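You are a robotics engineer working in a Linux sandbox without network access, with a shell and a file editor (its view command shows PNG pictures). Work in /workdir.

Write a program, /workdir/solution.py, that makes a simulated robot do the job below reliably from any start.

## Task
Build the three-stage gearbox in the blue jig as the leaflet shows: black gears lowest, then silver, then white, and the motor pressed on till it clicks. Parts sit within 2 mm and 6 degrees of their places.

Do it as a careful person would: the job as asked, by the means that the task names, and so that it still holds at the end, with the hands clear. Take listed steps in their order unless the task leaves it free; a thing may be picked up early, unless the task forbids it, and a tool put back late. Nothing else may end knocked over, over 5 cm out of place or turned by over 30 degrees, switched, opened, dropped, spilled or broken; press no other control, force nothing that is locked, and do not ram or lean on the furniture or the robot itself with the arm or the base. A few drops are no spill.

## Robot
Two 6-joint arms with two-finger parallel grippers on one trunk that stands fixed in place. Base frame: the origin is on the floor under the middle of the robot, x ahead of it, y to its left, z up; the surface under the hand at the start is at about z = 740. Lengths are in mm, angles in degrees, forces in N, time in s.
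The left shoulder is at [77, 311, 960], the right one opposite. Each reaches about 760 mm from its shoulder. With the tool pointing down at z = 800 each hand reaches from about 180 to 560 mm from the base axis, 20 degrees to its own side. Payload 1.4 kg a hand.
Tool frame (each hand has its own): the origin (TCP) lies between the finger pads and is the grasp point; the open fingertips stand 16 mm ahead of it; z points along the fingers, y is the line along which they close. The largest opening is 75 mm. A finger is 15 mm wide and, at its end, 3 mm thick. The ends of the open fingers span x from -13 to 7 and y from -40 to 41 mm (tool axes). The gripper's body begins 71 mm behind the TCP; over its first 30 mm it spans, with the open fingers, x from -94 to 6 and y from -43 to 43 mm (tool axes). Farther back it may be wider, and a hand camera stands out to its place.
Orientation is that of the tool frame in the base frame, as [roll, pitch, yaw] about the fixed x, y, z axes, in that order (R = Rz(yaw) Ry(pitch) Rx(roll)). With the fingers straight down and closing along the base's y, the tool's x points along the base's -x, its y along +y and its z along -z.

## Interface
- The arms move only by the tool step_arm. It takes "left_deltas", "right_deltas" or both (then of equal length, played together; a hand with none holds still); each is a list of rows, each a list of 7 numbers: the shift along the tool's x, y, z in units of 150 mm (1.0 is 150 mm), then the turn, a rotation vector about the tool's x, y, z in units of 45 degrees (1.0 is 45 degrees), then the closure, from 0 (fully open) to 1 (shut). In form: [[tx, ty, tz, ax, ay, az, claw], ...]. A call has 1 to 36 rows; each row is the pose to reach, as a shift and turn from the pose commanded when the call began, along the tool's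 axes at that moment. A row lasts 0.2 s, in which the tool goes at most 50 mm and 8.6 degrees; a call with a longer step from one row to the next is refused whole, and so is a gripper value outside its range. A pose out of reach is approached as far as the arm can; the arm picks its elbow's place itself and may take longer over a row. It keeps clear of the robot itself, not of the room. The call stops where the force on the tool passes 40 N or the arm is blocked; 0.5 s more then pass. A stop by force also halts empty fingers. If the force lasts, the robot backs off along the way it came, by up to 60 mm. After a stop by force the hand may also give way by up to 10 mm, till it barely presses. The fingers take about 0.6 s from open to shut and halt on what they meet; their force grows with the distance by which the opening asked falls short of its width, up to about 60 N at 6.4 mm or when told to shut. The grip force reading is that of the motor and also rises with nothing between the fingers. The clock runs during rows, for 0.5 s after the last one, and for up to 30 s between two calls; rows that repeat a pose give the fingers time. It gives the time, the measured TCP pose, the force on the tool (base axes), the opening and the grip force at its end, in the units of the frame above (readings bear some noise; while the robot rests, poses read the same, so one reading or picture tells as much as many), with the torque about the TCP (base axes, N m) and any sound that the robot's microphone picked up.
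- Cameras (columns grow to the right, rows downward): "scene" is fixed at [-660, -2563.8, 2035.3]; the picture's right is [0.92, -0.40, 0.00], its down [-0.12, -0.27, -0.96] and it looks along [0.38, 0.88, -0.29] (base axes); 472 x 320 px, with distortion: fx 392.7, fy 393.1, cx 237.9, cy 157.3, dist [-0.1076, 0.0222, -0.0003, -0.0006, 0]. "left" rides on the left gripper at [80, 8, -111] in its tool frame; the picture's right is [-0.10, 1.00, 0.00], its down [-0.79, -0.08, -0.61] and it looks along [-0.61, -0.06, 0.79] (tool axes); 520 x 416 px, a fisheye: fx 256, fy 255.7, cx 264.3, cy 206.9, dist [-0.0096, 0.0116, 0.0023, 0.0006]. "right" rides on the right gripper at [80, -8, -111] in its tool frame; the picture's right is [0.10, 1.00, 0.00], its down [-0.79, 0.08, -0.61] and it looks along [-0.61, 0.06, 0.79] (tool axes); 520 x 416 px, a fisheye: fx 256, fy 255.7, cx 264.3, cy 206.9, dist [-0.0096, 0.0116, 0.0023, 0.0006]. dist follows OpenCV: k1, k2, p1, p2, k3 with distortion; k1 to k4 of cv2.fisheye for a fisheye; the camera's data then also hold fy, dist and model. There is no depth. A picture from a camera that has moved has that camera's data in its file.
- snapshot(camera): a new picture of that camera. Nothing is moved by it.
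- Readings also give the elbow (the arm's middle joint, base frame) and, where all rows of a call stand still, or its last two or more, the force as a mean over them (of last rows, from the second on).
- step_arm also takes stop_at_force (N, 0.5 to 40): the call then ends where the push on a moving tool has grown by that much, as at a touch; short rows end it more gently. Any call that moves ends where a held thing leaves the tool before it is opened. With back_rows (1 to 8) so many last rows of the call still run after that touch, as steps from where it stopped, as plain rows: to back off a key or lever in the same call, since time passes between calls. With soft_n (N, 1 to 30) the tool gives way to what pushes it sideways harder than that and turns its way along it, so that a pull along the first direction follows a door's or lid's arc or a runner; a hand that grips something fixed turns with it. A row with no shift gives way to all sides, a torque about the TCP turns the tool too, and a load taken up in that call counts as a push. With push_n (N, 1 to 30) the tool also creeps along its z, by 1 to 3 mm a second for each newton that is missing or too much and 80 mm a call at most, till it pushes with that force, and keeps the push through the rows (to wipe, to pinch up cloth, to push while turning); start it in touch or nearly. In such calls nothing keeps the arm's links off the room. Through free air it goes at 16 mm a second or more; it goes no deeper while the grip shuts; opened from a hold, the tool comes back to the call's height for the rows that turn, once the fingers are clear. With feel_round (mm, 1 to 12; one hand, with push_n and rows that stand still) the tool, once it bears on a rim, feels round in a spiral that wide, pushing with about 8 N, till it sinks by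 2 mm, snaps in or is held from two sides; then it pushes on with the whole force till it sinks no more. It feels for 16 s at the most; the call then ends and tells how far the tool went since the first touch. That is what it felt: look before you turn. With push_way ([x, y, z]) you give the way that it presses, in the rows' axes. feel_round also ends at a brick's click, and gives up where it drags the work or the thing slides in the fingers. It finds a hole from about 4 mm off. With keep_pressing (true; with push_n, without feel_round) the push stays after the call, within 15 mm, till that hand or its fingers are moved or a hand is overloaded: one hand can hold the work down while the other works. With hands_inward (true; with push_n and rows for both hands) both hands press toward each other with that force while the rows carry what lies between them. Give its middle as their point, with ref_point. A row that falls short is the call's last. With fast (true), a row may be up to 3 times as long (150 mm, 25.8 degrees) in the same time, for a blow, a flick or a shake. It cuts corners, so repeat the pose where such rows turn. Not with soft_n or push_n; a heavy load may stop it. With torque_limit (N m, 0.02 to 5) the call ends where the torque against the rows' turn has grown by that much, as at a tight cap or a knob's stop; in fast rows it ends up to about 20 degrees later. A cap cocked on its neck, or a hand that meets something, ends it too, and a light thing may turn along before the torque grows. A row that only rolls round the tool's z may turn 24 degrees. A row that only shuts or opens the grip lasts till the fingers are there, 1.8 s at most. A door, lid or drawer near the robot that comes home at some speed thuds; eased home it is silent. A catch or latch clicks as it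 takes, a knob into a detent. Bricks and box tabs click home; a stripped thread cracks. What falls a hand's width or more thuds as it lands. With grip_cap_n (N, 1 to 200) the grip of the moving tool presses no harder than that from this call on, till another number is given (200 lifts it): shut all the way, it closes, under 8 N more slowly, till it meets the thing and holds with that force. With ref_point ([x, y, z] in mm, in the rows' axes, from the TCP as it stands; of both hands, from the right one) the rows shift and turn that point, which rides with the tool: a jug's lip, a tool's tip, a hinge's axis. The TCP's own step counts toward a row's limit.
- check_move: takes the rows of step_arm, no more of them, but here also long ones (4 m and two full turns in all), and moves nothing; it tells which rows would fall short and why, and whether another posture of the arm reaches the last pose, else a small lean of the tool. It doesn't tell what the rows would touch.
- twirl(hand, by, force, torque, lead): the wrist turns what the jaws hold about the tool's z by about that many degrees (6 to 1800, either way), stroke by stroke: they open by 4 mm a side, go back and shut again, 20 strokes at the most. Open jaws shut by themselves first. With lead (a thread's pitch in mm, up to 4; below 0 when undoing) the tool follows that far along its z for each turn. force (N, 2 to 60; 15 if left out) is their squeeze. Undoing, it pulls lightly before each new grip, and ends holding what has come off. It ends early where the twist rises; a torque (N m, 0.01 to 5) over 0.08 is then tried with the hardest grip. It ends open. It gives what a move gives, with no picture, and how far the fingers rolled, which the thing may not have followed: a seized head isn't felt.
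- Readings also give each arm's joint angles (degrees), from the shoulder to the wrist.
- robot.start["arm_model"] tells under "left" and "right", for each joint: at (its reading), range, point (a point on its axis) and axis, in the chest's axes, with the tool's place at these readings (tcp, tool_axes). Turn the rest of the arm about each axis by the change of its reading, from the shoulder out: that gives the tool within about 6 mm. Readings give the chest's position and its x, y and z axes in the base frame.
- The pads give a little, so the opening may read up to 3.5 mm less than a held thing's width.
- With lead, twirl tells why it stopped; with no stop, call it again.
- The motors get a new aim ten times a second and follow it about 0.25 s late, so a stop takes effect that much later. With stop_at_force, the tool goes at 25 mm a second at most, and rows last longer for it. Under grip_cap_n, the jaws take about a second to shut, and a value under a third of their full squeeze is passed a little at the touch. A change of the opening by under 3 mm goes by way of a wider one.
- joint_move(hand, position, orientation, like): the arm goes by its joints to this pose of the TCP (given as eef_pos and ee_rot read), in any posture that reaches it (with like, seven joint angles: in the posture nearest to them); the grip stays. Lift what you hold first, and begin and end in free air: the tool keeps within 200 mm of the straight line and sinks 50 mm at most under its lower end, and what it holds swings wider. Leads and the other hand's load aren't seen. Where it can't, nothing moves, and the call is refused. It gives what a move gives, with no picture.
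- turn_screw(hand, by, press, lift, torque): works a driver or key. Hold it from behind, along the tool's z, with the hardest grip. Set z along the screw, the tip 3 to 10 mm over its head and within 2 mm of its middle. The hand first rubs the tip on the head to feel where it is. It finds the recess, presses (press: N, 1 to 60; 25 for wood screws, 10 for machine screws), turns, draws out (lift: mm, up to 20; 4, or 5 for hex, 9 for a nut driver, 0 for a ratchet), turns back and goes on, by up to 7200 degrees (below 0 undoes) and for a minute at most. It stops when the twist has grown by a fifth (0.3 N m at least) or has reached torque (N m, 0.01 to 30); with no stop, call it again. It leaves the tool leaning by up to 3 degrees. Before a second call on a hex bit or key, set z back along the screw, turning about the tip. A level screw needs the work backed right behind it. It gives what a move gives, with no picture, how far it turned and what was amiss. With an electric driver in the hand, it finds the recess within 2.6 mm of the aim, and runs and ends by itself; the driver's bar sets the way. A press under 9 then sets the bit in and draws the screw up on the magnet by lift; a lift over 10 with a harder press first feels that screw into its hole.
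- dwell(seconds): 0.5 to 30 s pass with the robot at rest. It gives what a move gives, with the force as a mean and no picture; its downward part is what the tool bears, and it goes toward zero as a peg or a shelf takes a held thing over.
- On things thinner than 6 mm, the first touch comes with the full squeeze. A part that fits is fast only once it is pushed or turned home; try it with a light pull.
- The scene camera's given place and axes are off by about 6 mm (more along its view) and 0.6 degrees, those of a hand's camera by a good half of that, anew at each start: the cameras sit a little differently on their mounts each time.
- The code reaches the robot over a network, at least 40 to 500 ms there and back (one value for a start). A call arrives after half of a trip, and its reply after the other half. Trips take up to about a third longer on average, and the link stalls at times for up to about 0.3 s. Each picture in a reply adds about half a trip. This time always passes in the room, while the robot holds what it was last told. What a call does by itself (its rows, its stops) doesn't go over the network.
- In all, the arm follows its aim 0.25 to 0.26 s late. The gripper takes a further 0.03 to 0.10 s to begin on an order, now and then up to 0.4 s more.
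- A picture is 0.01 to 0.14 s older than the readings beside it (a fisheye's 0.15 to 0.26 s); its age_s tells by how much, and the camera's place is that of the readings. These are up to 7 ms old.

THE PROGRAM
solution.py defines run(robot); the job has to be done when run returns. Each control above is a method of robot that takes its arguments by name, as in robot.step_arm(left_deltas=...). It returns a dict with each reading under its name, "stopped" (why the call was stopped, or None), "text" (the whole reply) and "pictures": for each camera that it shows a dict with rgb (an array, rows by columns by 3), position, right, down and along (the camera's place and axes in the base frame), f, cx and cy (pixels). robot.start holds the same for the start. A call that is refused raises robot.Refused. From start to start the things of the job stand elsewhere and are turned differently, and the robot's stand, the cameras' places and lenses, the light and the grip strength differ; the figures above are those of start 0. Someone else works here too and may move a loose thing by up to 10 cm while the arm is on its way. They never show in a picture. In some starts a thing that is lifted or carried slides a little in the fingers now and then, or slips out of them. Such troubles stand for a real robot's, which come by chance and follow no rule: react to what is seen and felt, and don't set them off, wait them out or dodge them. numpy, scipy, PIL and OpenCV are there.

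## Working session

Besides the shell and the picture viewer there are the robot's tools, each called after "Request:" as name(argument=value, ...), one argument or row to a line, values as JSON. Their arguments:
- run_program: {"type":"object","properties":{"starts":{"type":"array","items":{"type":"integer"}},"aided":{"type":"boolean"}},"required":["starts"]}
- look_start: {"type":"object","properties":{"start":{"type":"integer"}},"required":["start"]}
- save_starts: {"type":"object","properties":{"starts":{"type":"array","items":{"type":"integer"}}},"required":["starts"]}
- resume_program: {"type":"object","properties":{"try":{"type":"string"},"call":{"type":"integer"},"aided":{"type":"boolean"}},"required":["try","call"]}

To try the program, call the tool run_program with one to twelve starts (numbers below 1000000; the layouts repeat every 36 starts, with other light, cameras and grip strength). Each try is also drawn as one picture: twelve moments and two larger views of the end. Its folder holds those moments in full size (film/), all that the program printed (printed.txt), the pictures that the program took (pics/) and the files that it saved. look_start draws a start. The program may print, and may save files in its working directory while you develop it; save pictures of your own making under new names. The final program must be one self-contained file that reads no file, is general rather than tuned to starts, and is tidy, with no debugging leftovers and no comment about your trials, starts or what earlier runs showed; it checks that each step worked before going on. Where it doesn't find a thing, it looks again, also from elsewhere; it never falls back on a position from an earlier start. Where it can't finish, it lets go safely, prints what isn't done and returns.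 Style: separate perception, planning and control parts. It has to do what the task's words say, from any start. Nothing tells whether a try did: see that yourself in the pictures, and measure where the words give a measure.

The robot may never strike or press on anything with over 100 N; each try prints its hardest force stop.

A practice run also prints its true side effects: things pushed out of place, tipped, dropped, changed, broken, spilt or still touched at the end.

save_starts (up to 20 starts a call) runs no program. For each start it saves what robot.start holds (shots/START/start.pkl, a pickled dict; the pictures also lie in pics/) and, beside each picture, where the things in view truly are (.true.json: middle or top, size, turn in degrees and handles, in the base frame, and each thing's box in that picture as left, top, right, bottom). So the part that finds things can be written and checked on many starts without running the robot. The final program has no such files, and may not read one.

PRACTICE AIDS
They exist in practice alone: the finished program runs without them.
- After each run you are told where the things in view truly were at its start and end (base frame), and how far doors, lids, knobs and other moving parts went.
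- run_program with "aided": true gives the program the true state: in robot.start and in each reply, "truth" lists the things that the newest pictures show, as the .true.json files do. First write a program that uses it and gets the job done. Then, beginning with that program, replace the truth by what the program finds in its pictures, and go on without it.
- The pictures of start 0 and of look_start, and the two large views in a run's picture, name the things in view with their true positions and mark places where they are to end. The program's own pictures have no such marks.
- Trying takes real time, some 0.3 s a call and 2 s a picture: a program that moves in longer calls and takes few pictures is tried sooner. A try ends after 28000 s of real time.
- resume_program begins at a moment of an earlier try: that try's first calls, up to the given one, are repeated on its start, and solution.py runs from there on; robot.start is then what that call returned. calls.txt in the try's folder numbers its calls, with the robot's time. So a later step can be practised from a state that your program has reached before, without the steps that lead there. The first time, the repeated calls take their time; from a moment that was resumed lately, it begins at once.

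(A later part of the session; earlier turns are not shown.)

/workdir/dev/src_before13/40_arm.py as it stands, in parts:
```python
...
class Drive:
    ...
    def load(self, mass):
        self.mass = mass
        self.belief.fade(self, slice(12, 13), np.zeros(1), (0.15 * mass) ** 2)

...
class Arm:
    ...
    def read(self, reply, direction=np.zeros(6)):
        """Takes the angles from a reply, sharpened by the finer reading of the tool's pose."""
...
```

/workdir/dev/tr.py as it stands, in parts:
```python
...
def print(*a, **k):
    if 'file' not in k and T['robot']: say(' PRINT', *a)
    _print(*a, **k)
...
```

```bash
cd /workdir && cat dev/tr.py && cat src/22_edges.py
```

```text
import sys, time
RESUME = None
CAP = 2100
T = dict(robot=None, out=open('trace.txt', 'w'), n=0)
KN = {'gear cover': COVER, 'ball bearing': BEARING, 'output spindle': SPINDLE, 'planet carrier': CARRIER, 'geared motor': MOTOR, 'gear tray': TRAY, 'leaflet': LEAFLET, **{k.name + ' gear': k for k in RINGS}, **{c + ' planet gear': PLANET for c in PLANET_SHADES}}
def say(*a): print('%4d' % (T['robot'].base + len(T['robot'].log)), *a, file=T['out'], flush=True)
def hook(cls, name):
    def deco(g):
        f = getattr(cls, name); setattr(cls, name, lambda *a, **k: g(f, *a, **k))
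    return deco
def truth_of(t):
    rep = next((l[2] for l in T['robot'].log[::-1] if l[0] == 'snapshot'), {})
    c = [u for u in rep.get('truth') or [] if KN.get(u['name']) is t.kind]
    if not c: return ''
    u = min(c, key=lambda u: length(t.middle() - u['centre']))
    return 'TRUE %s %s z%.0f yaw %.0f tilt %.0f' % (u['name'][:2], u['centre'][:2], u['foot_top_z'][0], u['yaw'], u['tilt'])
def pose_of(p): return '%s yaw %.1f tilt %.1f' % (p[:3, 3].round(1), heading(p[:3, 0]), tilt_of(p))
@hook(Arm, 'call')
def _(f, a, c, **k):
    r = f(a, c, **k)
    if r.get('heard'): say('  HEARD', r['heard'])
    if r.get('clock', 0) > CAP: raise TimeoutError('clock cap')
    return r
@hook(Arm, 'picture')
def _(f, a):
    p = f(a); r = T['robot']; p.note = dict(tag=sys._getframe(2).f_code.co_name, arm=a.name, call=len(r.log) - 1, play=a.play.copy(), opening=a.opening, values=a.sensor.values.copy(), things=[], fits=[], known=[(t.kind.name, t.pose.copy(), bool(t.holder), t.fitted) for t in T['bench'].things])
    if p.note['tag'] == 'look_at_stack' or sys._getframe(3).f_code.co_name == 'has_gone_home': p.note['tag'] = sys._getframe(3).f_code.co_name
    r.notes.append(p.note); return p
@hook(Bench, 'observe')
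def _(f, b, p, t, *r, **k):
    fit = f(b, p, t, *r, **k); ok = fit.good
    p.note['things'].append((t.kind.name, t.pose.copy())); p.note['values'] = p.sensor.values.copy(); p.note['fits'].append((fit.support, fit.surprise))
    if p.note['tag'] != 'pictures' or not ok: say('     see', p.note['tag'], t.kind.name, '%.2f/%.0f' % (fit.support, fit.surprise), '' if ok else 'BAD', *([pose_of(t.pose), truth_of(t)] if t.holder or not t.fitted and t.kind in PARTS or t.kind.period == 120 else []))
    return fit
@hook(Bench, 'fit')
def _(f, b, p, t, *a): fit = f(b, p, t, *a); T['fits'] = T.get('fits', [])[-1:] + [fit]; return fit
@hook(Bench, 'allow_slide')
def _(f, b, t, d): T['slid'] = d > 1; f(b, t, d)
@hook(Bench, 'follow_grip')
def _(f, b, p, t):
    before = t.pose; f(b, p, t); h, s = T['fits']; p.note['things'].append((t.kind.name, t.pose.copy())); p.note['values'] = p.sensor.values.copy(); p.note['fits'].append((h.support, h.surprise))
    say('     held', t.kind.name, '%.2f/%.0f %.2f' % (h.support, h.surprise, s.support), 'SLID' if T['slid'] else '', difference(t.pose, before).round(1), pose_of(t.pose), truth_of(t))
@hook(Bench, 'misplacement')
def _(f, b, p, t):
    fit, s = f(b, p, t); say('   SEAT', t.kind.name, '%.2f/%.1f' % (fit.support, s), difference(fit.pose, t.pose), pose_of(t.pose), truth_of(t)); p.note['things'].append((t.kind.name, fit.pose.copy())); p.note['fits'].append((fit.support, s))
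    return fit, s
@hook(Bench, 'touch_floor')
def _(f, b, t, s): say('    floor %.1f' % (Gripper.lowest(s.present_tool())[2] - t.pose[2, 3])); f(b, t, s)
@hook(Bench, 'take')
def _(f, b, t, s): say('    take %s tips %.1f' % (t.kind.name, Gripper.lowest(s.present_tool())[2] - t.pose[2, 3])); f(b, t, s)
@hook(Arm, 'settle')
def _(f, a, goal, point, *r, **k):
    n = len(T['robot'].log); e0 = a.error(goal, point); e = f(a, goal, point, *r, **k); say('     settle %.2f in %d' % (e, len(T['robot'].log) - n), e0, a.error(goal, point)); return e
def state():
    s = T['fitter']; return (s.arm.error(s.tool_over(T['seat'], 0), s.tip()) if s.holding and T.get('seat') else s.arm.tool()[:3, 3])
@hook(Arm, 'dip')
def _(f, a, point, depth, **k): z = a.tool()[2, 3]; f(a, point, depth, **k); say('    dip %.1f -> %.1f' % (depth, z - a.tool()[2, 3]), '' if k else state(), 'lack %.2f' % a.dip_lack)
@hook(Arm, 'press')
def _(f, a, point, force, **k):
    try: f(a, point, force, **k)
    finally: say('    press', force, state(), a.clicked)
@hook(Arm, 'grip')
def _(f, a, opening): s = state(); f(a, opening); say('    grip %.1f -> %.1f' % (opening, a.opening), s)
@hook(Arm, 'send')
def _(f, a, *r, **k):
    try: f(a, *r, **k)
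    except Setback: say('  STOP', a.q, a.reply['text'].split('chest axes')[1][60:400], '|', a.reply['text'].split('clock')[0][:300]); raise
@hook(Planner, 'plan')
def _(f, s, part, goal, *r):
    p = f(s, part, goal, *r); say('  plan', part.kind.name, '%.2f' % part.shade, pose_of(part.pose), p.arm.name, 'pitch %.0f cost %.1f' % (180 - tilt_of(part.pose @ p.grasp), p.cost), '' if p.relay is None else 'RELAY ' + pose_of(p.relay), '' if p.stroke is None else 'RAKE'); return p
@hook(Fitter, 'inspect')
def _(f, s):
    part = s.part; r = f(s)
    if not r: say('  GONE', part.kind.name, part.middle(), truth_of(part))
    return r
@hook(Fitter, 'hover')
def _(f, s, seat, entry, *r): T['seat'] = seat; say('   hover', entry, r[0][:2, 3].round(1), round(heading(r[0][:3, 0])), 'q', s.arm.q.round()); f(s, seat, entry, *r)
@hook(Fitter, 'recover')
def _(f, s, *r, **k): say(' RECOVER', k, s.holding); f(s, *r, **k)
_print = print
def print(*a, **k):
    if 'file' not in k and T['robot']: say(' PRINT', *a)
    _print(*a, **k)
@hook(Scout, 'look_everywhere')
def _(f, s, *r): say(' SURVEY'); f(s, *r)
@hook(Fitter, 'fit')
def _(f, s, seat):
    n = s.seats.index(seat); T['fitter'], T['seat'] = s, None
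    r = T['robot']; r.checkpoint(n, s); say('== STEP', n, seat.name, 'clock %.0f cpu %.0f' % (s.scout.arms[0].reply['clock'], time.process_time()), [k.name for k in PARTS if s.bench.lacks(k)])
    return f(s, seat)
@hook(Bench, '__init__')
def _(f, b): f(b); T['bench'] = b
@hook(Scout, 'explore')
def _(f, s):
    j = f(s); say('jig', pose_of(j.pose)); return j
_plain = run
def run(robot):
    T['robot'] = robot
    if not RESUME: return _plain(robot)
    s = robot.restore(*RESUME); T['bench'] = s.bench; s.build(); s.withdraw()


EDGE_BIAS = 0.15


def visible_edges(picture, thing, others):
    """Points on a thing's edges that the picture shows: their pixels, their normals there, and
    how far each moves along its normal with a twist of the thing. No edge shows against a thing of the same kind."""
    shape = thing.kind.shape
    step = max(1.8 * picture.pixel_size(thing.pose[:3, 3]), shape.radius / 40)
    points, tangents = shape.outline(apply(inverse(thing.pose), picture.eye), step)
    points, tangents = apply(thing.pose, points), tangents @ thing.pose[:3, :3].T
    seen = picture.shows(points)
    if others:
        alike = np.array([False] + [other.kind is thing.kind for other in others])
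        hits = np.array([picture.cast(other, points - picture.eye, -1 if same else 0.3)[0] for other, same in zip([thing, *others], alike)])
        seen &= (hits.min(0) > 1) & ~alike[hits.argmin(0)]
    points, tangents = points[seen], tangents[seen]
    pixels = picture.project(points)
    slopes = picture.project(points[:, None] + 0.1 * np.eye(3)) - pixels[:, None]
    along = np.einsum('ni,nij->nj', tangents, slopes)
    normals = along[:, ::-1] * (1, -1) / (length(along)[:, None] + 1e-9)
    motion = np.einsum('nij,nj->ni', slopes, normals) * 10
    return pixels, normals, np.c_[motion, np.cross(points - thing.pose[:3, 3], motion) * RAD]


def nearest_edges(picture, pixels, normals, spread):
    """The offset along each normal of the best edge within about spread pixels, and its strength."""
    offsets = np.arange(-2.5 * spread - 2, 2.5 * spread + 2.01, 0.5)
    line = pixels[:, None] + offsets[:, None] * normals[:, None]
    beside = normals[:, None, ::-1] * (1, -1)
    profile = sum(cv2.remap(picture.contrast, (line + k * beside).astype(np.float32), None, cv2.INTER_CUBIC,
                            borderMode=cv2.BORDER_REPLICATE) for k in (-1, 0, 1))
    slope = length(profile[:, 4:] - profile[:, :-4]) / 6
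    before, middle, after = slope[:, :-2], slope[:, 1:-1], slope[:, 2:]
    score = middle * ((middle >= before) & (middle > after)) * np.exp(-0.5 * (offsets[3:-3] / spread) ** 2)
    best = np.arange(len(pixels)), score.argmax(1)
    fraction = (before[best] - after[best]) / (2 * (before[best] - 2 * middle[best] + after[best]) - 1e-9)
    return offsets[3:-3][best[1]] + 0.5 * np.clip(fraction, -1, 1), middle[best] * (score[best] > 0)


def coarse_twist(picture, thing, others, prior):
    """The likely twist that shifts the thing's outline onto the picture's strongest edges."""
    middle = apply(thing.pose, thing.kind.shape.middle)
    slopes = (picture.project(middle + np.eye(3)) - picture.project(middle)).T @ carried(middle - thing.pose[:3, 3])[:3]
    spread = slopes @ prior @ slopes.T + np.eye(2)
    reach = int(min(3 * np.sqrt(spread.diagonal().max()), 40))
    pixels, normals, _ = visible_edges(picture, thing, others)
    if reach < 5 or len(pixels) < 8:
        return np.zeros(6)
    every = len(pixels) // 150 + 1
    pixels, normals = pixels[::every], normals[::every].astype(np.float32)
    shifts = np.mgrid[-reach:reach + 1, -reach:reach + 1].reshape(2, -1).T
    where = (pixels + shifts[:, None]).astype(np.float32)
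    smooth = cv2.GaussianBlur(picture.contrast, (0, 0), 0.8)
    slope = sum(cv2.remap(cv2.Sobel(smooth, -1, 1 - k, k), where, None, cv2.INTER_NEAREST) * normals[:, k, None] for k in (0, 1))
    score = np.sqrt(np.minimum(length(slope), 100)).mean(1) * (1 - 0.012 * (shifts @ inverse(spread) * shifts).sum(1))
    return prior @ slopes.T @ inverse(spread) @ shifts[score.argmax()]


@dataclass
class Fit:
    """What a picture tells of a thing's twist, relative to the camera, from its expected pose.
    Its support is the share of the count points on its outline that lie on edges."""
    LEAST_SUPPORT = 0.45
    pose: np.ndarray
    measured: np.ndarray = None
    noise: np.ndarray = None
    support: float = 0.0
    count: int = 0
    surprise: float = np.inf

    @property
    def good(self):
        return self.support > self.LEAST_SUPPORT and self.surprise < 40

    @property
    def fair(self):
        """Good, or faint but just where expected, as a dark thing is in a shadow."""
        return self.good or self.support > 0.28 and self.surprise < 6

    def surprise_under(self, prior):
        return self.measured @ np.linalg.solve(prior + self.noise, self.measured)


def fit_edges(picture, thing, prior, others=()):
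    """Fits a thing's outline to a picture; prior is the covariance of its twist."""
    twist = coarse_twist(picture, thing, others, prior)
    prior_weight = inverse(prior)
    for spread in (3, 2, 1.5, 1.2, 1, 1):
        pixels, normals, jacobian = visible_edges(picture, Thing(thing.kind, nudged(thing.pose, twist)), others)
        if len(pixels) < 12:
            return Fit(thing.pose)
        spread = min(spread, 1 + 2 * np.sqrt((jacobian @ prior * jacobian).sum(1).mean()))
        offsets, strength = nearest_edges(picture, pixels, normals, spread)
        wanted = offsets + jacobian @ twist
        for _ in range(3):
            miss = wanted - jacobian @ twist
            weight = np.minimum(strength / 6, 1) / (1 + (miss / (0.45 * spread)) ** 2) / 0.6 ** 2
            information, pull = jacobian.T * weight @ jacobian, jacobian.T * weight @ wanted
            twist = np.linalg.solve(information + prior_weight, pull)
    pose, radius = nudged(thing.pose, twist), thing.kind.shape.radius
    ray = apply(pose, thing.kind.shape.middle) - picture.eye
    bias = np.diag([.12 ** 2] * 3 + [max(8 / radius, 400 / radius ** 2) ** 2] * 3)
    bias[:3, :3] += np.outer(ray, ray) * (EDGE_BIAS / radius) ** 2
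    noise = inverse(information + 1e-5 * np.eye(6))
    measured = noise @ (pull + 1e-5 * twist)
    fit = Fit(pose, measured, noise + bias, np.mean((abs(miss) < 0.8) * np.minimum(strength / 3, 1)), len(pixels))
    fit.surprise = fit.surprise_under(prior)
    return fit


def ear_yaw(picture, thing, others):
    """The turn about its axis that lays a housing part's ears on the picture's edges."""
    def support(yaw):
        pixels, normals, jacobian = visible_edges(picture, Thing(thing.kind, thing.pose @ turn('z', yaw)), others)
        ear = abs(jacobian[:, 3:] @ thing.pose[:3, 2]) > 1e-3
        if not ear.any():
            return 0
        offsets, strength = nearest_edges(picture, pixels[ear], normals[ear], 1.2)
        return np.sum(np.exp(-(offsets / 1.5) ** 2) * np.sqrt(np.minimum(strength / 8, 1)) - 0.4)

    return max(range(-90, 90, 3), key=support)


def pin_yaw(picture, disc):
    """The turn about its axis that lays a disc's three pins on the picture's small spots."""
    level = np.log(picture.rgb.mean(2) + 15)
    size = int(3.2 / picture.pixel_size(disc.middle())) * 2 + 3
    spots = cv2.morphologyEx(level, cv2.MORPH_TOPHAT, cv2.getStructuringElement(cv2.MORPH_ELLIPSE, (size, size)))
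    spots += cv2.morphologyEx(level, cv2.MORPH_BLACKHAT, cv2.getStructuringElement(cv2.MORPH_ELLIPSE, (size, size)))
    heights = disc.kind.shape.height - np.array([0, 1, 2, 4, 6])
    yaws = np.arange(-60, 300, 3)
    points = np.einsum('aij,hj->ahi', (disc.pose @ turn('z', yaws))[:, :3], np.array([(PIN_CIRCLE, 0, z, 1) for z in heights]))
    strength = cv2.remap(cv2.GaussianBlur(spots, (0, 0), 0.7), np.float32(picture.project(points)), None, cv2.INTER_LINEAR)
    return yaws[np.sqrt(strength).mean(1).reshape(3, -1).sum(0).argmax()]
```

```bash
cd /workdir && sed -n 495,562p runs/033_start125/trace.txt | cut -c1-200 | grep -v "jig\|silver ring"; tail -3 runs/033_start125/trace.txt | cut -c1-200; grep -n "STEP\|PRINT" runs/033_start125/trace.txt | cut -c1-140 | tail -22
```

```text
 676     dip 9.5 -> 8.3 [ 0.82 -0.58 -5.14 -0.24 -0.47  0.22] lack 0.09
 678      settle 0.58 in 2 [ 0.82 -0.58  0.36 -0.24 -0.47  0.22] [-0.46  0.32  0.    0.04 -0.22 -0.38]
 679     grip 51.0 -> 51.4 [-0.47  0.31 -5.49  0.04 -0.22 -0.38]
 680     grip 51.0 -> 51.4 [475.21  50.02 847.67]
 683      see has_gone_home carrier 0.00/inf BAD [475.   49.4 804.4] yaw -3.7 tilt 0.1 TRUE pl [474.0, 50.0] z805 yaw -94 tilt 0
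 683    SEAT carrier 0.60/1.5 [ 0.89 -0.93  1.69 -1.29 -2.31 -0.92] [475.9  48.4 819.4] yaw -0.1 tilt 0.0 TRUE pl [476.0, 49.0] z820 yaw -90 tilt 0
 683 == STEP 14 white planet 1 clock 1169 cpu 95 []
 683   plan planet 0.55 [ 551.8 -132.6  744. ] yaw 0.0 tilt 0.0 right pitch 29 cost 3.8  
 687      see inspect planet 0.85/0  [ 551.9 -135.9  744. ] yaw -0.0 tilt 0.0 TRUE wh [552.0, -135.0] z744 yaw -136 tilt 0
 687   plan planet 1.15 [ 551.9 -135.9  744. ] yaw -0.0 tilt 0.0 right pitch 29 cost 3.8  
 690      see inspect planet 0.75/2  [ 551.8 -135.5  744. ] yaw -0.0 tilt 0.0 TRUE wh [552.0, -135.0] z744 yaw -136 tilt 0
 690   plan planet 1.10 [ 551.8 -135.5  744. ] yaw -0.0 tilt 0.0 right pitch 29 cost 3.7  
 691      settle 1.43 in 0 [ 0.92 -0.63 -1.21  0.06 -0.06 -0.16] [ 0.92 -0.63 -1.21  0.06 -0.06 -0.16]
 693      see pick planet 0.72/3  [ 551.4 -135.9  744.1] yaw -0.0 tilt 0.0 TRUE wh [552.0, -135.0] z744 yaw -136 tilt 0
 695      settle 0.40 in 2 [ 0.9  -0.94 -1.82  0.09 -0.14 -0.19] [-1.14 -0.13 -2.41  0.63  0.45  0.07]
 696     dip 16.3 -> 13.5 [ 547.1  -137.19  760.5 ] lack 0.17
 697     dip 7.0 -> 0.3 [ 547.07 -137.29  760.23] lack 0.17
 697     floor -0.5
 698     grip 8.5 -> 13.8 [ 547.18 -137.27  760.54]
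 698     take planet tips -0.0
 702      see insert carrier 0.59/2  [477.1  48.5 819.5] yaw 0.8 tilt 0.1 TRUE pl [476.0, 49.0] z820 yaw -90 tilt 0
 702      held planet 0.96/1 0.96  [ 0.6  0.5  0.4  0.  -0.   0. ] [488.   51.9 854. ] yaw 0.6 tilt 0.3 TRUE wh [487.0, 54.0] z854 yaw -117 tilt 1
 702    hover 9.5 [0. 0.] 0 q [38. 50. 46. 56. -3. -1.]
 705      settle 0.59 in 2 [ 0.7   0.26 -1.16 -0.2  -0.07  0.08] [ 0.22  0.02 -1.64  0.14  0.41 -0.84]
 707      see hover carrier 0.58/1  [477.   48.3 819.4] yaw 1.2 tilt 0.1 TRUE pl [476.0, 49.0] z820 yaw -90 tilt 0
 707      held planet 1.00/1 0.99  [-0.1 -0.1  0.1 -0.   0.   0. ] [494.1  48.2 849.3] yaw 1.6 tilt 0.7 TRUE wh [493.0, 50.0] z849 yaw -116 tilt 1
 710      settle 0.39 in 3 [-0.35  0.97 -1.85  0.2   0.43 -0.35] [-0.44 -0.45 -2.13 -0.    0.53 -0.26]
 711     dip 11.1 -> 7.4 [ 0.25 -0.27 -8.17  0.24  0.27 -0.3 ] lack 0.17
 713     press 5 [ 1.72  1.8  -0.47  0.88 -0.45 -0.21] False
 716      settle 1.01 in 3 [ 0.63  1.48  4.    0.82 -0.49 -1.54] [-0.21  0.    3.25  0.   -0.67 -0.24]
 717     grip 21.0 -> 20.6 [488.27  44.88 851.4 ]
 720      see has_gone_home carrier 0.58/1  [477.4  48.4 819.4] yaw 2.0 tilt 0.1 TRUE pl [475.0, 49.0] z820 yaw -88 tilt 0
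 720      see has_gone_home planet 0.74/5 
 720    SEAT planet 0.96/0.2 [-2.86 -2.51  2.74  0.26  2.45 -0.06] [492.7  49.  833.7] yaw 2.2 tilt 0.1 TRUE wh [491.0, 50.0] z834 yaw -118 tilt 0
 720 == STEP 15 white planet 2 clock 1395 cpu 97 []
 720   plan planet 1.02 [418.   20.2 740. ] yaw 0.0 tilt 0.0 left pitch 42 cost 9.6 RELAY [340. -40. 740.] yaw -50.0 tilt 0.0 
 725      see inspect planet 0.70/0  [419.4  22.1 740. ] yaw 0.0 tilt 0.0 TRUE wh [418.0, 23.0] z740 yaw 142 tilt 0
 725   plan planet 1.07 [419.4  22.1 740. ] yaw 0.0 tilt 0.0 left pitch 42 cost 9.9 RELAY [340. -40. 740.] yaw -50.0 tilt 0.0 
 728      see inspect planet 0.78/2  [417.7  21.5 740.1] yaw 0.0 tilt 0.0 TRUE wh [418.0, 23.0] z740 yaw 142 tilt 0
 728   plan planet 0.87 [417.7  21.5 740.1] yaw 0.0 tilt 0.0 left pitch 36 cost 8.9  
 729      settle 0.43 in 0 [-0.13  0.4   0.01  0.05  0.03  0.18] [-0.13  0.4   0.01  0.05  0.03  0.18]
 731      see pick planet 0.68/4  [417.3  21.2 740.1] yaw -0.0 tilt 0.0 TRUE wh [418.0, 23.0] z740 yaw 142 tilt 0
 731      settle 0.57 in 0 [-0.16 -0.33 -0.69 -0.04 -0.06  0.15] [-0.16 -0.33 -0.69 -0.04 -0.06  0.15]
 732     dip 14.6 -> 8.2 [412.39  19.67 759.55] lack 0.09
 733     dip 7.0 -> 0.1 [412.79  20.11 759.48] lack 0.09
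 733     floor 3.2
 735      settle 0.46 in 1 [ 0.66 -1.4   0.93  0.04 -0.33 -0.07] [ 0.17 -0.69  1.13  0.68 -0.23 -0.99]
 736     dip 6.8 -> 8.5  lack 0.01
 737     grip 8.5 -> 13.7 [406.82  21.84 756.67]
 737     take planet tips -0.1
 741      see insert planet 0.79/0 
 741      see insert carrier 0.52/4  [477.1  47.9 819.6] yaw 2.7 tilt 0.1 TRUE pl [475.0, 49.0] z820 yaw -88 tilt 0
 741      held planet 0.62/8 0.77 SLID [ 0.3 -0.2  5.8  1.2  2.3 -0. ] [468.   62.9 857.5] yaw 122.0 tilt 3.0 TRUE wh [472.0, 62.0] z852 yaw 119 tilt 1
 741    hover 9.5 [0. 0.] 0 q [-30.  27.  88.  31.  -1.  -3.]
 744      settle 0.52 in 2 [-1.44  0.18 -2.19  0.03 -0.04 -0.09] [-0.55 -0.15 -1.46  0.83 -0.79 -1.59]
 746      see hover planet 0.00/inf BAD
 987     grip 46.0 -> 46.6 [472.36  47.45 881.61]
 988  PRINT The gearbox is built.
 989  PRINT calls 989 pics 188 real 2542 cpu 123
130: 318 == STEP 4 black planet 1 clock 594 cpu 59 []
163: 351 == STEP 5 black planet 2 clock 707 cpu 61 []
197: 378 == STEP 6 black planet 3 clock 714 cpu 63 []
213: 395  PRINT The black planet 3 is tried again: the fingers did not close on it.
271: 455 == STEP 7 black ring clock 868 cpu 74 []
301: 485 == STEP 8 carrier for the silver stage clock 868 cpu 78 []
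332: 520 == STEP 9 silver planet 1 clock 868 cpu 81 []
368: 562 == STEP 10 silver planet 2 clock 1108 cpu 83 []
404: 591 == STEP 11 silver planet 3 clock 1161 cpu 86 []
444: 625 == STEP 12 silver ring clock 1169 cpu 89 []
474: 655 == STEP 13 carrier for the white stage clock 1169 cpu 92 []
503: 683 == STEP 14 white planet 1 clock 1169 cpu 95 []
537: 720 == STEP 15 white planet 2 clock 1395 cpu 97 []
598: 778  PRINT The white planet 2 has not gone home.
645: 816  PRINT The white planet 2 has not gone home.
657: 828  PRINT The white planet 2 is tried again: the fingers did not close on it.
678: 839  PRINT The white planet 2 has not gone home.
723: 888 == STEP 16 white planet 3 clock 1704 cpu 113 []
763: 921 == STEP 17 white ring clock 1759 cpu 115 []
807: 962 == STEP 18 motor clock 1837 cpu 118 []
833: 988  PRINT The gearbox is built.
834: 989  PRINT calls 989 pics 188 real 2542 cpu 123
```

```bash
cd /workdir && cat src/40_arm.py | sed -n 60,262p
```

```text
        self.robot, self.name = robot, name
        self.side = 1 if name == 'left' else -1
        model = robot.start['arm_model'][name]
        self.chain = Chain(model, np.round(robot.start['chest position']))
        self.q, self.play = self.chain.angles(model['at']), np.zeros(6)
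        mount = inverse(self.stated_tool(robot.start)) @ Picture.stated_pose(robot.start['pictures'][name])
        self.sensor = Sensor(self.chain, self.q, mount, belief)
        self.drive = Drive(self.chain, self.q)
        self.pulse_start = np.tile(self.PULSE_START, (2, 1))
        self.dip_lack, self.asked_opening, self.heard = 0.2, Gripper.WIDEST, ''
        self.read(robot.start)

    def stated_tool(self, reply):
        roll, pitch, yaw = reply[self.name + '_ee_rot']
        return shift(*reply[self.name + '_eef_pos']) @ turn('z', yaw) @ turn('y', pitch) @ turn('x', roll)

    def read(self, reply, direction=np.zeros(6)):
        """Takes the angles from a reply, sharpened by the finer reading of the tool's pose."""
        self.reply = reply
        self.opening = reply[self.name + '_gripper_width']
        q, tool = self.chain.angles(reply[self.name + '_joint angles']), self.stated_tool(reply)
        weights = np.array([.4] * 3 + [.7] * 3)
        jacobian = self.chain.jacobian(q, tool[:3, 3]) * weights[:, None]
        error = difference(tool, self.chain.tool(q)) * weights
        q = q + np.linalg.solve(jacobian.T @ jacobian + np.eye(6), jacobian.T @ error)
        crossed = (q - self.q) * (abs(q - self.q) > 0.12) / Sensor.HALF_PLAY
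        self.play = np.where(direction, direction, np.clip(self.play + crossed, -1, 1))
        self.q = q
        self.sensor.moved_to(q, self.play)

    def call(self, control, **arguments):
        """Calls one of the robot's controls, and listens."""
        try:
            reply = getattr(self.robot, control)(**arguments)
        except self.robot.Refused as refusal:
            raise Setback(f'the robot refused: {refusal}') from refusal
        self.heard += str(reply.get('heard') or '')
        return reply

    @property
    def clicked(self):
        return 'snap' in self.heard or 'click' in self.heard

    def tool(self):
        """Where the tool truly is."""
        return self.sensor.present_tool()

    def picture(self):
        """A picture taken once the joints have stopped creeping."""
        for _ in range(3):
            before = self.tool()
            self.read(self.call('dwell', seconds=0.5))
            if length((self.tool() - before)[:3, 3]) < 0.8:
                break
        return Picture(self.call('snapshot', camera=self.name)['pictures'][self.name], self.sensor, self.opening)

    def rows_needed(self, start, end):
        poses = self.chain.tool(np.linspace(start, end, 5))
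        steps = np.array([difference(b, a) for a, b in zip(poses, poses[1:])])
        return 4 * max(length(steps[:, :3]).max() / self.ROW_SHIFT, length(steps[:, 3:]).max() / self.ROW_TURN)

    def send(self, commands, direction=np.zeros(6)):
        """Plays joint commands, one a row, with more rows between those that lie far apart."""
        rows = [self.drive.command]
        for command in commands:
            count = max(1, int(np.ceil(self.rows_needed(rows[-1], command))))
            rows += list(np.linspace(rows[-1], command, count + 1)[1:])
        closure = float(np.clip(1 - self.asked_opening / Gripper.WIDEST, 0, 1))
        for first in range(1, len(rows), self.MOST_ROWS):
            part = np.array(rows[first:first + self.MOST_ROWS])
            poses = inverse(self.chain.tool(self.drive.command)) @ self.chain.tool(part)
            deltas = [[*map(float, difference(p, np.eye(4)) / np.repeat([150, 45], 3)), closure] for p in poses]
            reply = self.call('step_arm', **{self.name + '_deltas': deltas})
            self.drive.command = part[-1]
            self.read(reply, direction)
            if reply['stopped'] or 'out of reach' in reply['text']:
                self.drive.lose_track(self.q)
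                if reply['stopped'] or np.ptp(rows, 0).any():
                    raise Setback(reply['stopped'] or 'a move fell short')

    def follow(self, path, rest=1, free=True):
        """Goes through joint angles, one set a row. Moves in free air teach the drive."""
        commands, previous = [], self.q
        direction, travel = np.zeros(6), np.zeros(6)
        for q in path:
            travel = np.where((q - previous) * travel < 0, 0, travel) + q - previous
            direction = np.where(abs(travel) > 0.1, np.sign(travel), direction)
            if not commands:
                commands.append(self.drive.aim(self.q, direction))
            commands.append(self.drive.aim(q, direction))
            previous = q
        if abs(path[-1] - self.q).max() > 10:
            self.pulse_start[:] = self.PULSE_START
        lead = direction * self.drive.friction
        direction = direction * (abs(travel) > 0.8)
        self.send(commands + commands[-1:] * rest + [commands[-1] - lead], direction)
        if free and direction.any():
            self.drive.learn(self.q, direction, lead)

    def move(self, *waypoints, speed=0.9, **options):
        """Goes through joint waypoints, gently at the start and at the end."""
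        points = np.array([self.q, *waypoints])
        marks = np.cumsum([0] + [self.rows_needed(a, b) + 1e-6 for a, b in zip(points, points[1:])])
        ramp = 3
        count = max(2, int(np.ceil(marks[-1] / speed + ramp - 1)))
        pace = np.minimum(np.minimum(np.arange(count) + 1, count - np.arange(count) - .5), ramp)
        progress = np.cumsum(pace) / pace.sum() * marks[-1]
        self.follow(np.array([np.interp(progress, marks, joint) for joint in points.T]).T, **options)

    def aim(self, tool):
        """The motor angles for a true pose of the tool, approached from here."""
        travel = self.sensor.solve(tool, self.play) - self.q
        return self.sensor.solve(tool, np.where(abs(travel) > 0.15, np.sign(travel), self.play))

    def glide(self, goal, speed=0.5, **options):
        """Takes the tool to a pose along a straight line."""
        tool = self.tool()
        twist = difference(goal, tool)
        count = int(length(twist[:3]) / 15) + 1
        self.move(*[self.aim(nudged(tool, twist * (k + 1) / count)) for k in range(count)], speed=speed, **options)

    def error(self, goal, point):
        """The twist about a point that would take the tool to a pose."""
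        tool = self.tool()
        return carried(point - tool[:3, 3]) @ difference(goal, tool)

    def best_step(self, error, jacobian):
        """The step of those joints whose gain is worth their scatter."""
        scatter = (self.PULSE_SCATTER * length(jacobian.T)) ** 2
        options = [(error @ error, np.zeros(6))]
        for moving in map(np.array, list(itertools.product((False, True), repeat=6))[1:]):
            step = np.zeros(6)
            step[moving] = np.linalg.lstsq(jacobian[:, moving], error, rcond=None)[0]
            options.append((length(error - jacobian @ step) ** 2 + scatter @ (moving * (1 + step ** 2)), step))
        return min(options, key=lambda option: option[0])[1]

    def settle(self, goal, point, weights, tolerance, tries=7):
        """Brings the tool close to a pose by short pulses, which break a joint loose for a small
        step. The weights turn a twist about the point into a distance; returns what is left."""
        for _ in range(tries):
            error = weights @ self.error(goal, point)
            step = self.best_step(error, weights @ self.chain.jacobian(self.q, point))
            if length(error) < tolerance or not step.any():
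                break
            way = np.sign(step)
            wanted = self.q + step + abs(way) * (way - self.play) * Sensor.HALF_PLAY
            if abs(step).max() > 1.2:
                self.move(wanted, speed=0.1)
                continue
            entry = (way > 0).astype(int), np.arange(6)
            pulse = self.drive.aim(self.q) + way * self.pulse_start[entry] + step / self.PULSE_GAIN
            self.send([pulse, pulse, self.drive.aim(wanted)])
            self.pulse_start[entry] += way * np.clip(wanted - self.q, -0.35, 0.35)
        return length(weights @ self.error(goal, point))

    def poise(self, goal, point, height, weights, tolerance, tries):
        """Brings a point in the hand onto the arc along which the shoulder alone would lower the
        tool to a pose, about that height above it. Returns how far off the arc it stays."""
        goal, arc = self.within_reach(goal, self.LEAST_BEND), self.chain.jacobian(self.q, point)[:, 1]
        arc = arc / arc[2]
        start = nudged(goal, carried(goal[:3, 3] - point) @ arc * height)
        if length(self.error(start, point)[:3]) > 5:
            point = apply(start @ inverse(self.tool()), point)
            self.glide(start, 0.15)
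        across = np.eye(6) - np.outer(arc * (1, 1, 0, 1, 1, 1), np.eye(6)[2])
        return self.settle(start, point, np.diag(weights) @ across, tolerance, tries)

    def dip(self, point, depth, free=False):
        """Lowers a point in the hand by the shoulder alone. Friction holds the other joints, so
        the path is known far better than that of a move of all of them."""
        wanted = self.q + np.eye(6)[1] * depth / -self.chain.jacobian(self.q, point)[2, 1]
        step = wanted - self.q + np.eye(6)[1] * self.dip_lack
        self.follow([self.q + step * share for share in (.3, .6, .85, 1)], free=False)
        if free:
            self.dip_lack = np.clip(self.dip_lack + np.clip(0.3 * (wanted - self.q)[1], -0.15, 0.15), -0.1, 0.6)

    def press(self, point, force):
        """Presses a point in the hand straight down with a force, and lets off again."""
        torque = -force * self.chain.jacobian(self.q, point)[2] / RAD / 1000
        start = self.drive.aim(self.q, np.eye(6)[1])
        lead = torque / Drive.STIFFNESS / RAD
        self.send([start + lead * share for share in (.3, .6, .85, 1, 1, 1)])
        self.send([self.drive.aim(self.q)])

    def within_reach(self, tool, bend, back=0):
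        """A tool pose, drawn back toward the shoulder at least as far as keeps a bend in the elbow."""
        outward = turn('z', heading(tool[:3, 3] - self.chain.base))[:2, 0]
        poses = shift(*-np.outer(outward, back + np.arange(150))) @ tool
        bends = self.chain.solve(inverse(self.sensor.foot()) @ poses)[:, 2]
        return poses[np.argmax(bends >= min(bend, bends.max()))]

    def raised(self, tool, height, back=0):
        return self.within_reach(shift(z=height) @ tool, self.EASY_BEND, back)

    def rise(self, height, speed=0.25):
        self.glide(self.raised(self.tool(), height), speed)

    def fingertips(self):
        return Gripper.lowest(self.tool())

    def grip(self, opening):
        self.asked_opening = float(np.clip(opening, 0, Gripper.WIDEST))
        self.send([self.drive.command] * 2)
```

```bash
cd /workdir/dev && cat v1.py | head -40; H=70 S=5 python3 v1.py 033_start125:731,741,746,761 2>&1 | tail -3
```

```text
from lib import *
# v1.py run:call[,call] ... -> crops of those pictures
ims=[]; half=int(os.environ.get('H',90)); sc=float(os.environ.get('S',2))
for a in sys.argv[1:]:
    run,calls=a.split(':'); P={p.call+1:p for p in shots(run)}
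    for c in calls.split(','):
        p=P[int(c)]; ims.append(crop(p,sc,half,not os.environ.get('NO')))
cv2.imwrite('/workdir/view/a.png',grid(ims,int(os.environ.get('C',4))))
```

View /workdir/view/a.png

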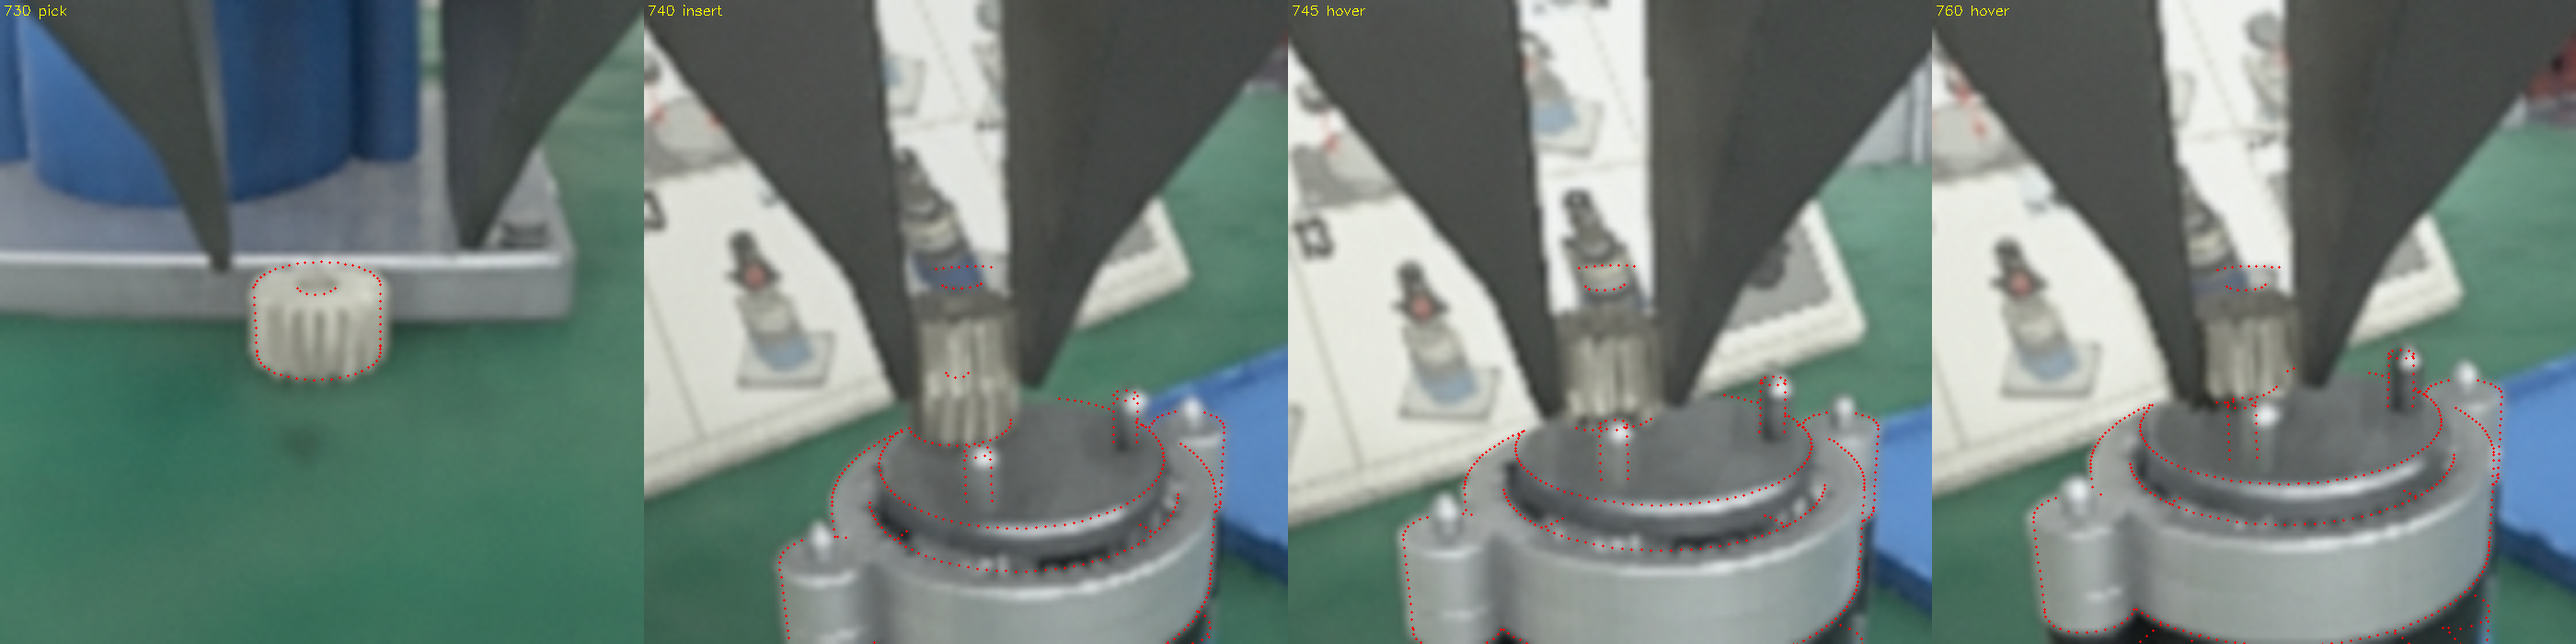

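```bash
cd /workdir/dev && cat fin.py; python3 fin.py $(cd ../runs; ls -d 033_*) 2>&1 | cut -c1-260 | head -70
```

```text
"""fin.py RUN...: last true place of each thing near the jig (from aided truth)"""
import sys,pickle,numpy as np
for run in sys.argv[1:]:
    st,log,notes=pickle.load(open(f'/workdir/runs/{run}/rec.pkl','rb')); jig=None; last={}; n=0
    for i,l in enumerate(log):
        if l[0]!='snapshot' or not isinstance(l[2],dict): continue
        T=l[2].get('truth') or []
        for u in T:
            if u['name']=='gear cover' and abs(u['foot_top_z'][0]-762)<1.5: jig=np.round(np.array(u['centre'][:2])/25)*25
        if jig is None: continue
        for u in T:
            d=np.array(u['centre'][:2])-jig; z=u['foot_top_z'][0]
            if np.hypot(*d)<25 and z<838:
                pl='planet gear' in u['name']; a=np.degrees(np.arctan2(d[1],d[0])); k=int(round(a/120))%3 if pl else (z>812 if 'carrier' in u['name'] else 0)
                if pl: d=d-16*np.array([np.cos(k*2.0944),np.sin(k*2.0944)])
                last[(u['name'],int(k))]=(z,d,u['yaw'],u['tilt'],i)
    print(run,jig); row=[]
    for (nm,k),(z,d,yaw,tilt,i) in sorted(last.items(),key=lambda e:e[1][0]):
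        per=120 if 'carrier' in nm or 'spindle' in nm else 180
        y='' if 'planet gear' in nm or 'bearing' in nm else ' y%+.0f'%((yaw+90+per/2)%per-per/2)
        row.append('%s z%.0f(%+.0f,%+.0f)%s%s'%(''.join(w[:2] for w in nm.split()[:2]),z,*d,y,' t%.0f'%tilt if tilt>1 else ''))
    print('  ','; '.join(row))
033_start108 [475.   0.]
   ousp z753(+0,+0) y+6; geco z762(+0,+0) y+0; babe z791(+0,-1); blri z796(+0,-1) y+0; blpl z804(+0,+1); blpl z804(-1,-1); blpl z804(+2,-1); plca z805(-1,+0) y+3; siri z814(-1,-1) y+0; sipl z819(-1,+1); sipl z819(-2,-1); sipl z819(+1,-0); plca z820(+0,+0) y+0;
033_start111 [525.  -0.]
   ousp z753(+1,-1) y-1; geco z762(+0,-1) y+0; babe z791(+0,-1); blri z796(+0,-1) y+0; blpl z804(+0,-1); blpl z804(+1,-1); blpl z804(-0,-1); plca z805(+1,+1) y+1; siri z814(+0,-1) y+0; sipl z819(+1,+1); sipl z819(+1,+1); sipl z819(+1,+1); plca z820(+1,-1) y-1;
033_start113 [ 525. -100.]
   ousp z753(+0,+0) y+1; geco z762(-1,+0) y+0; babe z791(+0,+0); blri z796(-1,+0) y+0; blpl z804(+0,+0); blpl z804(+0,-1); blpl z804(-0,-0); plca z805(+0,+0) y-4; siri z814(-1,+0) y+0; plca z818(+2,+1) y+1; sipl z819(+0,-1); sipl z819(+1,+1); sipl z819(-1,+1)
033_start114 [475.   0.]
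   ousp z753(-1,+0) y+1; geco z762(+0,+0) y+0; babe z791(-1,+0); blri z796(-1,+0) y+0; blpl z804(-1,+1); blpl z804(-1,+0); blpl z804(-1,+1); plca z805(+0,-1) y+0; siri z814(-1,-1) y+0; sipl z819(+0,-1); sipl z819(+0,+0); sipl z819(-0,-0); plca z820(-1,-1) y-3;
033_start116 [ 475. -100.]
   ousp z753(+0,+0) y+1; geco z762(+0,+0) y+1; babe z791(+0,+0); blri z796(+0,+0) y+0; blpl z804(+1,+1); blpl z804(+0,+0); blpl z804(+1,-0); plca z805(+0,+0) y-4; siri z814(+0,+0) y+1; sipl z819(+0,-1); sipl z819(+0,+0); sipl z819(-1,+1); plca z820(-1,+1) y+0;
033_start118 [425.   0.]
   ousp z753(-1,+1) y+6; geco z762(+0,+0) y+0; babe z791(+0,+0); blri z796(+0,+0) y+0; blpl z804(-1,+2); blpl z804(-2,+0); blpl z804(+1,-0); plca z805(-2,+0) y-5; siri z814(-1,+0) y+0; sipl z819(-1,-1); sipl z819(-1,+1); sipl z819(-3,+1); plca z820(-1,-1) y-1;
033_start120 [ 375. -150.]
   ousp z753(-1,+0) y-3; geco z762(+0,+0) y+0; babe z791(-1,+0); blri z796(-1,+0) y+0; blpl z804(-1,-1); blpl z804(-1,+0); blpl z804(-2,-0); plca z805(-2,-1) y+0; siri z814(-1,+0) y+1; sipl z819(-1,-1); sipl z819(-2,-1); sipl z819(-2,-1); plca z820(-2,+0) y+0;
033_start122 [ 475. -150.]
   ousp z753(-1,-1) y+0; geco z762(+0,+0) y+0; babe z791(-1,-1); blri z796(+0,+0) y+0; blpl z804(-1,-1); blpl z804(-1,-1); blpl z804(-1,-1); plca z805(-1,-1) y-1; siri z814(-1,+0) y+0; sipl z819(-1,-1); sipl z819(+0,-1); sipl z819(-1,-0); plca z820(-1,-1) y+0;
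033_start123 [475.   0.]
   ousp z753(+1,+0) y-12; geco z762(+1,+0) y+0; babe z791(+1,+0); blpl z804(+1,-3); blpl z819(-3,-6) t4
033_start125 [475.  50.]
   ousp z753(-1,+0) y+4; geco z762(+0,+0) y+0; babe z791(+0,+0); blri z796(-1,+0) y+0; blpl z804(-1,+2); blpl z804(-1,+0); blpl z804(-0,-0); plca z805(+0,+0) y-5; siri z814(-1,+0) y+0; sipl z819(+0,-1); sipl z819(+0,+0); sipl z819(-1,+1); plca z820(-1,+0) y+4;
033_start127 [ 375. -100.]
   ousp z753(+0,+0) y+1; geco z762(+0,+0) y+0; babe z791(-1,+0); blpl z804(+0,+0); blpl z804(+0,+0)
033_start128 [425.  50.]
   ousp z753(+0,+0) y-2; geco z762(+0,+0) y+0; babe z791(+0,-1); blri z796(+0,+0) y+0; blpl z804(+0,-1); blpl z804(+0,+0); blpl z804(-1,-0); plca z805(+0,+0) y+0; siri z814(+0,-1) y+0; plca z819(+2,-1) y+4; sipl z819(+0,+0); sipl z819(+0,+0); sipl z819(-0,+1)
```

```bash
cd /workdir/dev && cat > yw.py <<'EOF'
"""yw.py RUN...: history of disc yaws on the stack (aided truth)"""
import sys,pickle,re,numpy as np
for run in sys.argv[1:]:
    st,log,notes=pickle.load(open(f'/workdir/runs/{run}/rec.pkl','rb'))
    steps=[(int(m[1]),int(m[2])) for m in re.finditer(r'(\d+) == STEP (\d+)',open(f'/workdir/runs/{run}/trace.txt').read())]
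    H={}
    for i,l in enumerate(log):
        if l[0]!='snapshot' or not isinstance(l[2],dict): continue
        s=max([n for c,n in steps if c<=i],default=0)
        for u in l[2].get('truth') or []:
            z=u['foot_top_z'][0]
            k='S' if u['name']=='output spindle' and abs(z-753)<1.5 else 'C1' if 'carrier' in u['name'] and abs(z-804.5)<1.5 else 'C2' if 'carrier' in u['name'] and abs(z-819.5)<1.5 else None
            if k: H.setdefault(k,{})[s]=round((u['yaw']+150)%120-60)
    print(run,' | '.join(k+' '+' '.join('%d:%+d'%e for e in h.items()) for k,h in H.items()))
EOF
python3 yw.py $(cd ../runs; ls -d 033_*) | cut -c1-330
```

```text
033_start108 S 3:-1 4:-3 5:-2 6:+5 7:+5 8:+5 9:+5 10:+6 11:+6 12:+6 | C2 8:+1 13:-1 14:-1 15:+0 16:+0 17:+0 18:+0 | C1 8:+1 9:+3 10:+5 11:+4 12:+3 13:+3 14:+3 15:+3 16:+3 17:+3 18:+3
033_start111 S 3:+0 4:-3 5:+0 6:+1 7:+1 8:+1 9:+0 10:+0 11:+0 12:-1 | C2 8:+3 13:+0 14:-1 15:-1 16:-1 17:-1 18:-1 | C1 8:+4 9:+3 10:+1 11:+1 12:+1 13:+1 14:+1 15:+1 16:+1 17:+1 18:+1
033_start113 S 3:-4 4:-2 5:+1 6:+1 7:+1 8:+1 9:+1 10:+1 11:+1 12:+1 13:+1 | C1 8:+1 9:+2 10:-1 11:-4 12:-4 13:-4
033_start114 S 3:+1 4:+1 5:-1 6:+0 7:+1 8:+1 9:+1 10:+1 11:+1 12:+1 | C1 8:+0 9:+0 10:-1 11:+1 12:+0 13:+0 14:+0 15:+0 16:+0 17:+0 18:+0 | C2 13:+1 14:+0 15:+0 16:-1 17:-3 18:-3
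033_start116 S 3:+0 4:+0 5:-1 6:+1 7:+1 8:+1 9:+1 10:+1 11:+1 12:+1 13:+1 14:+1 15:+1 16:+1 17:+1 18:+1 | C1 8:+2 9:+1 10:-2 11:-4 12:-4 13:-4 14:-4 15:-4 16:-4 17:-4 18:-4 | C2 13:+1 14:+0 15:+1 16:+0 17:+0 18:+0
033_start118 S 3:-1 4:+1 5:+0 6:+1 7:+2 8:+7 9:+6 10:+6 11:+6 12:+6 | C1 8:-2 9:-3 10:+0 11:-4 12:-4 13:-4 14:-4 15:-4 16:-5 17:-5 | C2 13:-1 14:-5 15:-2 16:-1 17:-1 18:-1
033_start120 S 3:-1 4:-1 5:+0 6:-2 7:-1 8:-1 9:-3 10:-3 11:-3 12:-3 13:-3 | C2 8:+0 13:-1 14:-2 15:-1 16:-1 17:+0 18:+0 | C1 8:+0 9:+1 10:+1 11:+0 12:+0 13:+0 14:+1 15:+1 16:+0 17:+0
033_start122 S 3:-2 4:-1 5:+0 6:+0 7:+0 8:+0 9:+0 10:+0 11:+0 12:+0 | C1 8:+0 9:-1 10:+0 11:-2 12:-2 13:-2 14:-2 15:-1 16:-1 17:-1 18:-1 | C2 13:-2 14:-1 15:-1 16:+0 17:+0 18:+0
033_start123 S 3:+1 4:+0 5:-12
033_start125 S 3:+1 4:+2 5:+5 6:+4 7:+4 8:+4 9:+4 10:+4 11:+4 12:+4 13:+4 | C2 8:+0 13:+0 14:+2 15:+2 16:+5 17:+4 18:+4 | C1 8:-1 9:-2 10:-1 11:-4 12:-4 13:-4 14:-4 15:-5 16:-5 17:-5
033_start127 S 3:+3 4:+1 5:+1 6:+1
033_start128 S 3:-2 4:+0 5:+0 6:-2 7:-1 8:-1 9:-1 10:-1 11:-2 12:-2 13:-2 | C2 8:+4 | C1 8:+4 9:+1 10:+0 11:+0 12:+0 13:+0
```

```bash
cd /workdir; ls start0/pics; ls view | head -50
```

```text
000_left.json
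000_left.png
000_right.json
000_right.png
000_scene.json
000_scene.png
a.png
a1.png
a2.png
a3.png
a4.png
b.png
c.png
cal0.png
cal1.png
cal36.png
cal37.png
```

```bash
cd /workdir/dev && cat i4.py | head -30 && (time timeout 500 python3 i4.py 033_start125 033_start118 033_start128 033_start127 > /tmp/i4_before.txt 2>&1); tail -8 /tmp/i4_before.txt | cut -c1-200
```

```text
"""replay all inspections with find_near: i4.py RUN..."""
from i1 import *
cv2.setNumThreads(1)
KN = {'gear cover': COVER, 'ball bearing': BEARING, 'output spindle': SPINDLE, 'planet carrier': CARRIER, 'geared motor': MOTOR, **{k.name + ' gear': k for k in RINGS}}
def go(run):
    out=[]
    for n,make in scene(run):
        if n['tag']!='inspect': continue
        b,p=make(); tip=p.tool[:3,3]
        t=min(b.loose_parts(),key=lambda t:length((t.middle()-tip)[:2]),default=None)
        if t is None or t.kind in SMALL_PARTS: continue
        b.forget(t); r=Finder(b,[p]).find_near(t)
        us=[u for u in p.truth or [] if KN.get(u['name']) is t.kind]
        if not us:
            if not r: out.append('%d %s none'%(n['call'],t.kind.name))
            continue
        u=min(us,key=lambda u:length(t.middle()-u['centre']))
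        if not r: out.append('%d %s NONE d%.0f t%.0f'%(n['call'],t.kind.name,length(t.middle()-u['centre']),u['tilt']))
        elif u['tilt']>5 or abs(tilt_of(r.pose)-u['tilt'])>5 or length((r.middle()-u['centre'])[:2])>5: out.append('%d %s t%.0f/%.0f d%.0f'%(n['call'],t.kind.name,tilt_of(r.pose),u['tilt'],length((r.middle()-u['centre'])[:2])))
    print(run,'; '.join(out),flush=True)
if __name__=='__main__':
    from multiprocessing import Pool
    with Pool(2) as P: P.map(go,sys.argv[1:],1)
033_start118 77 cover NONE d54 t0; 305 carrier t33/31 d2
033_start125 77 cover t61/62 d2; 102 cover t61/61 d2; 114 cover t62/62 d2; 127 cover NONE d8 t18; 217 cover NONE d8 t18
033_start127 
033_start128 593 carrier NONE d97 t2; 600 carrier NONE d258 t0; 664 carrier NONE d306 t2; 677 carrier NONE d371 t0; 732 carrier NONE d93 t2; 739 carrier NONE d257 t0; 794 carrier NONE d86 t2; 804 carr
real	0m28.074s
user	0m48.987s
sys	0m0.962s
```

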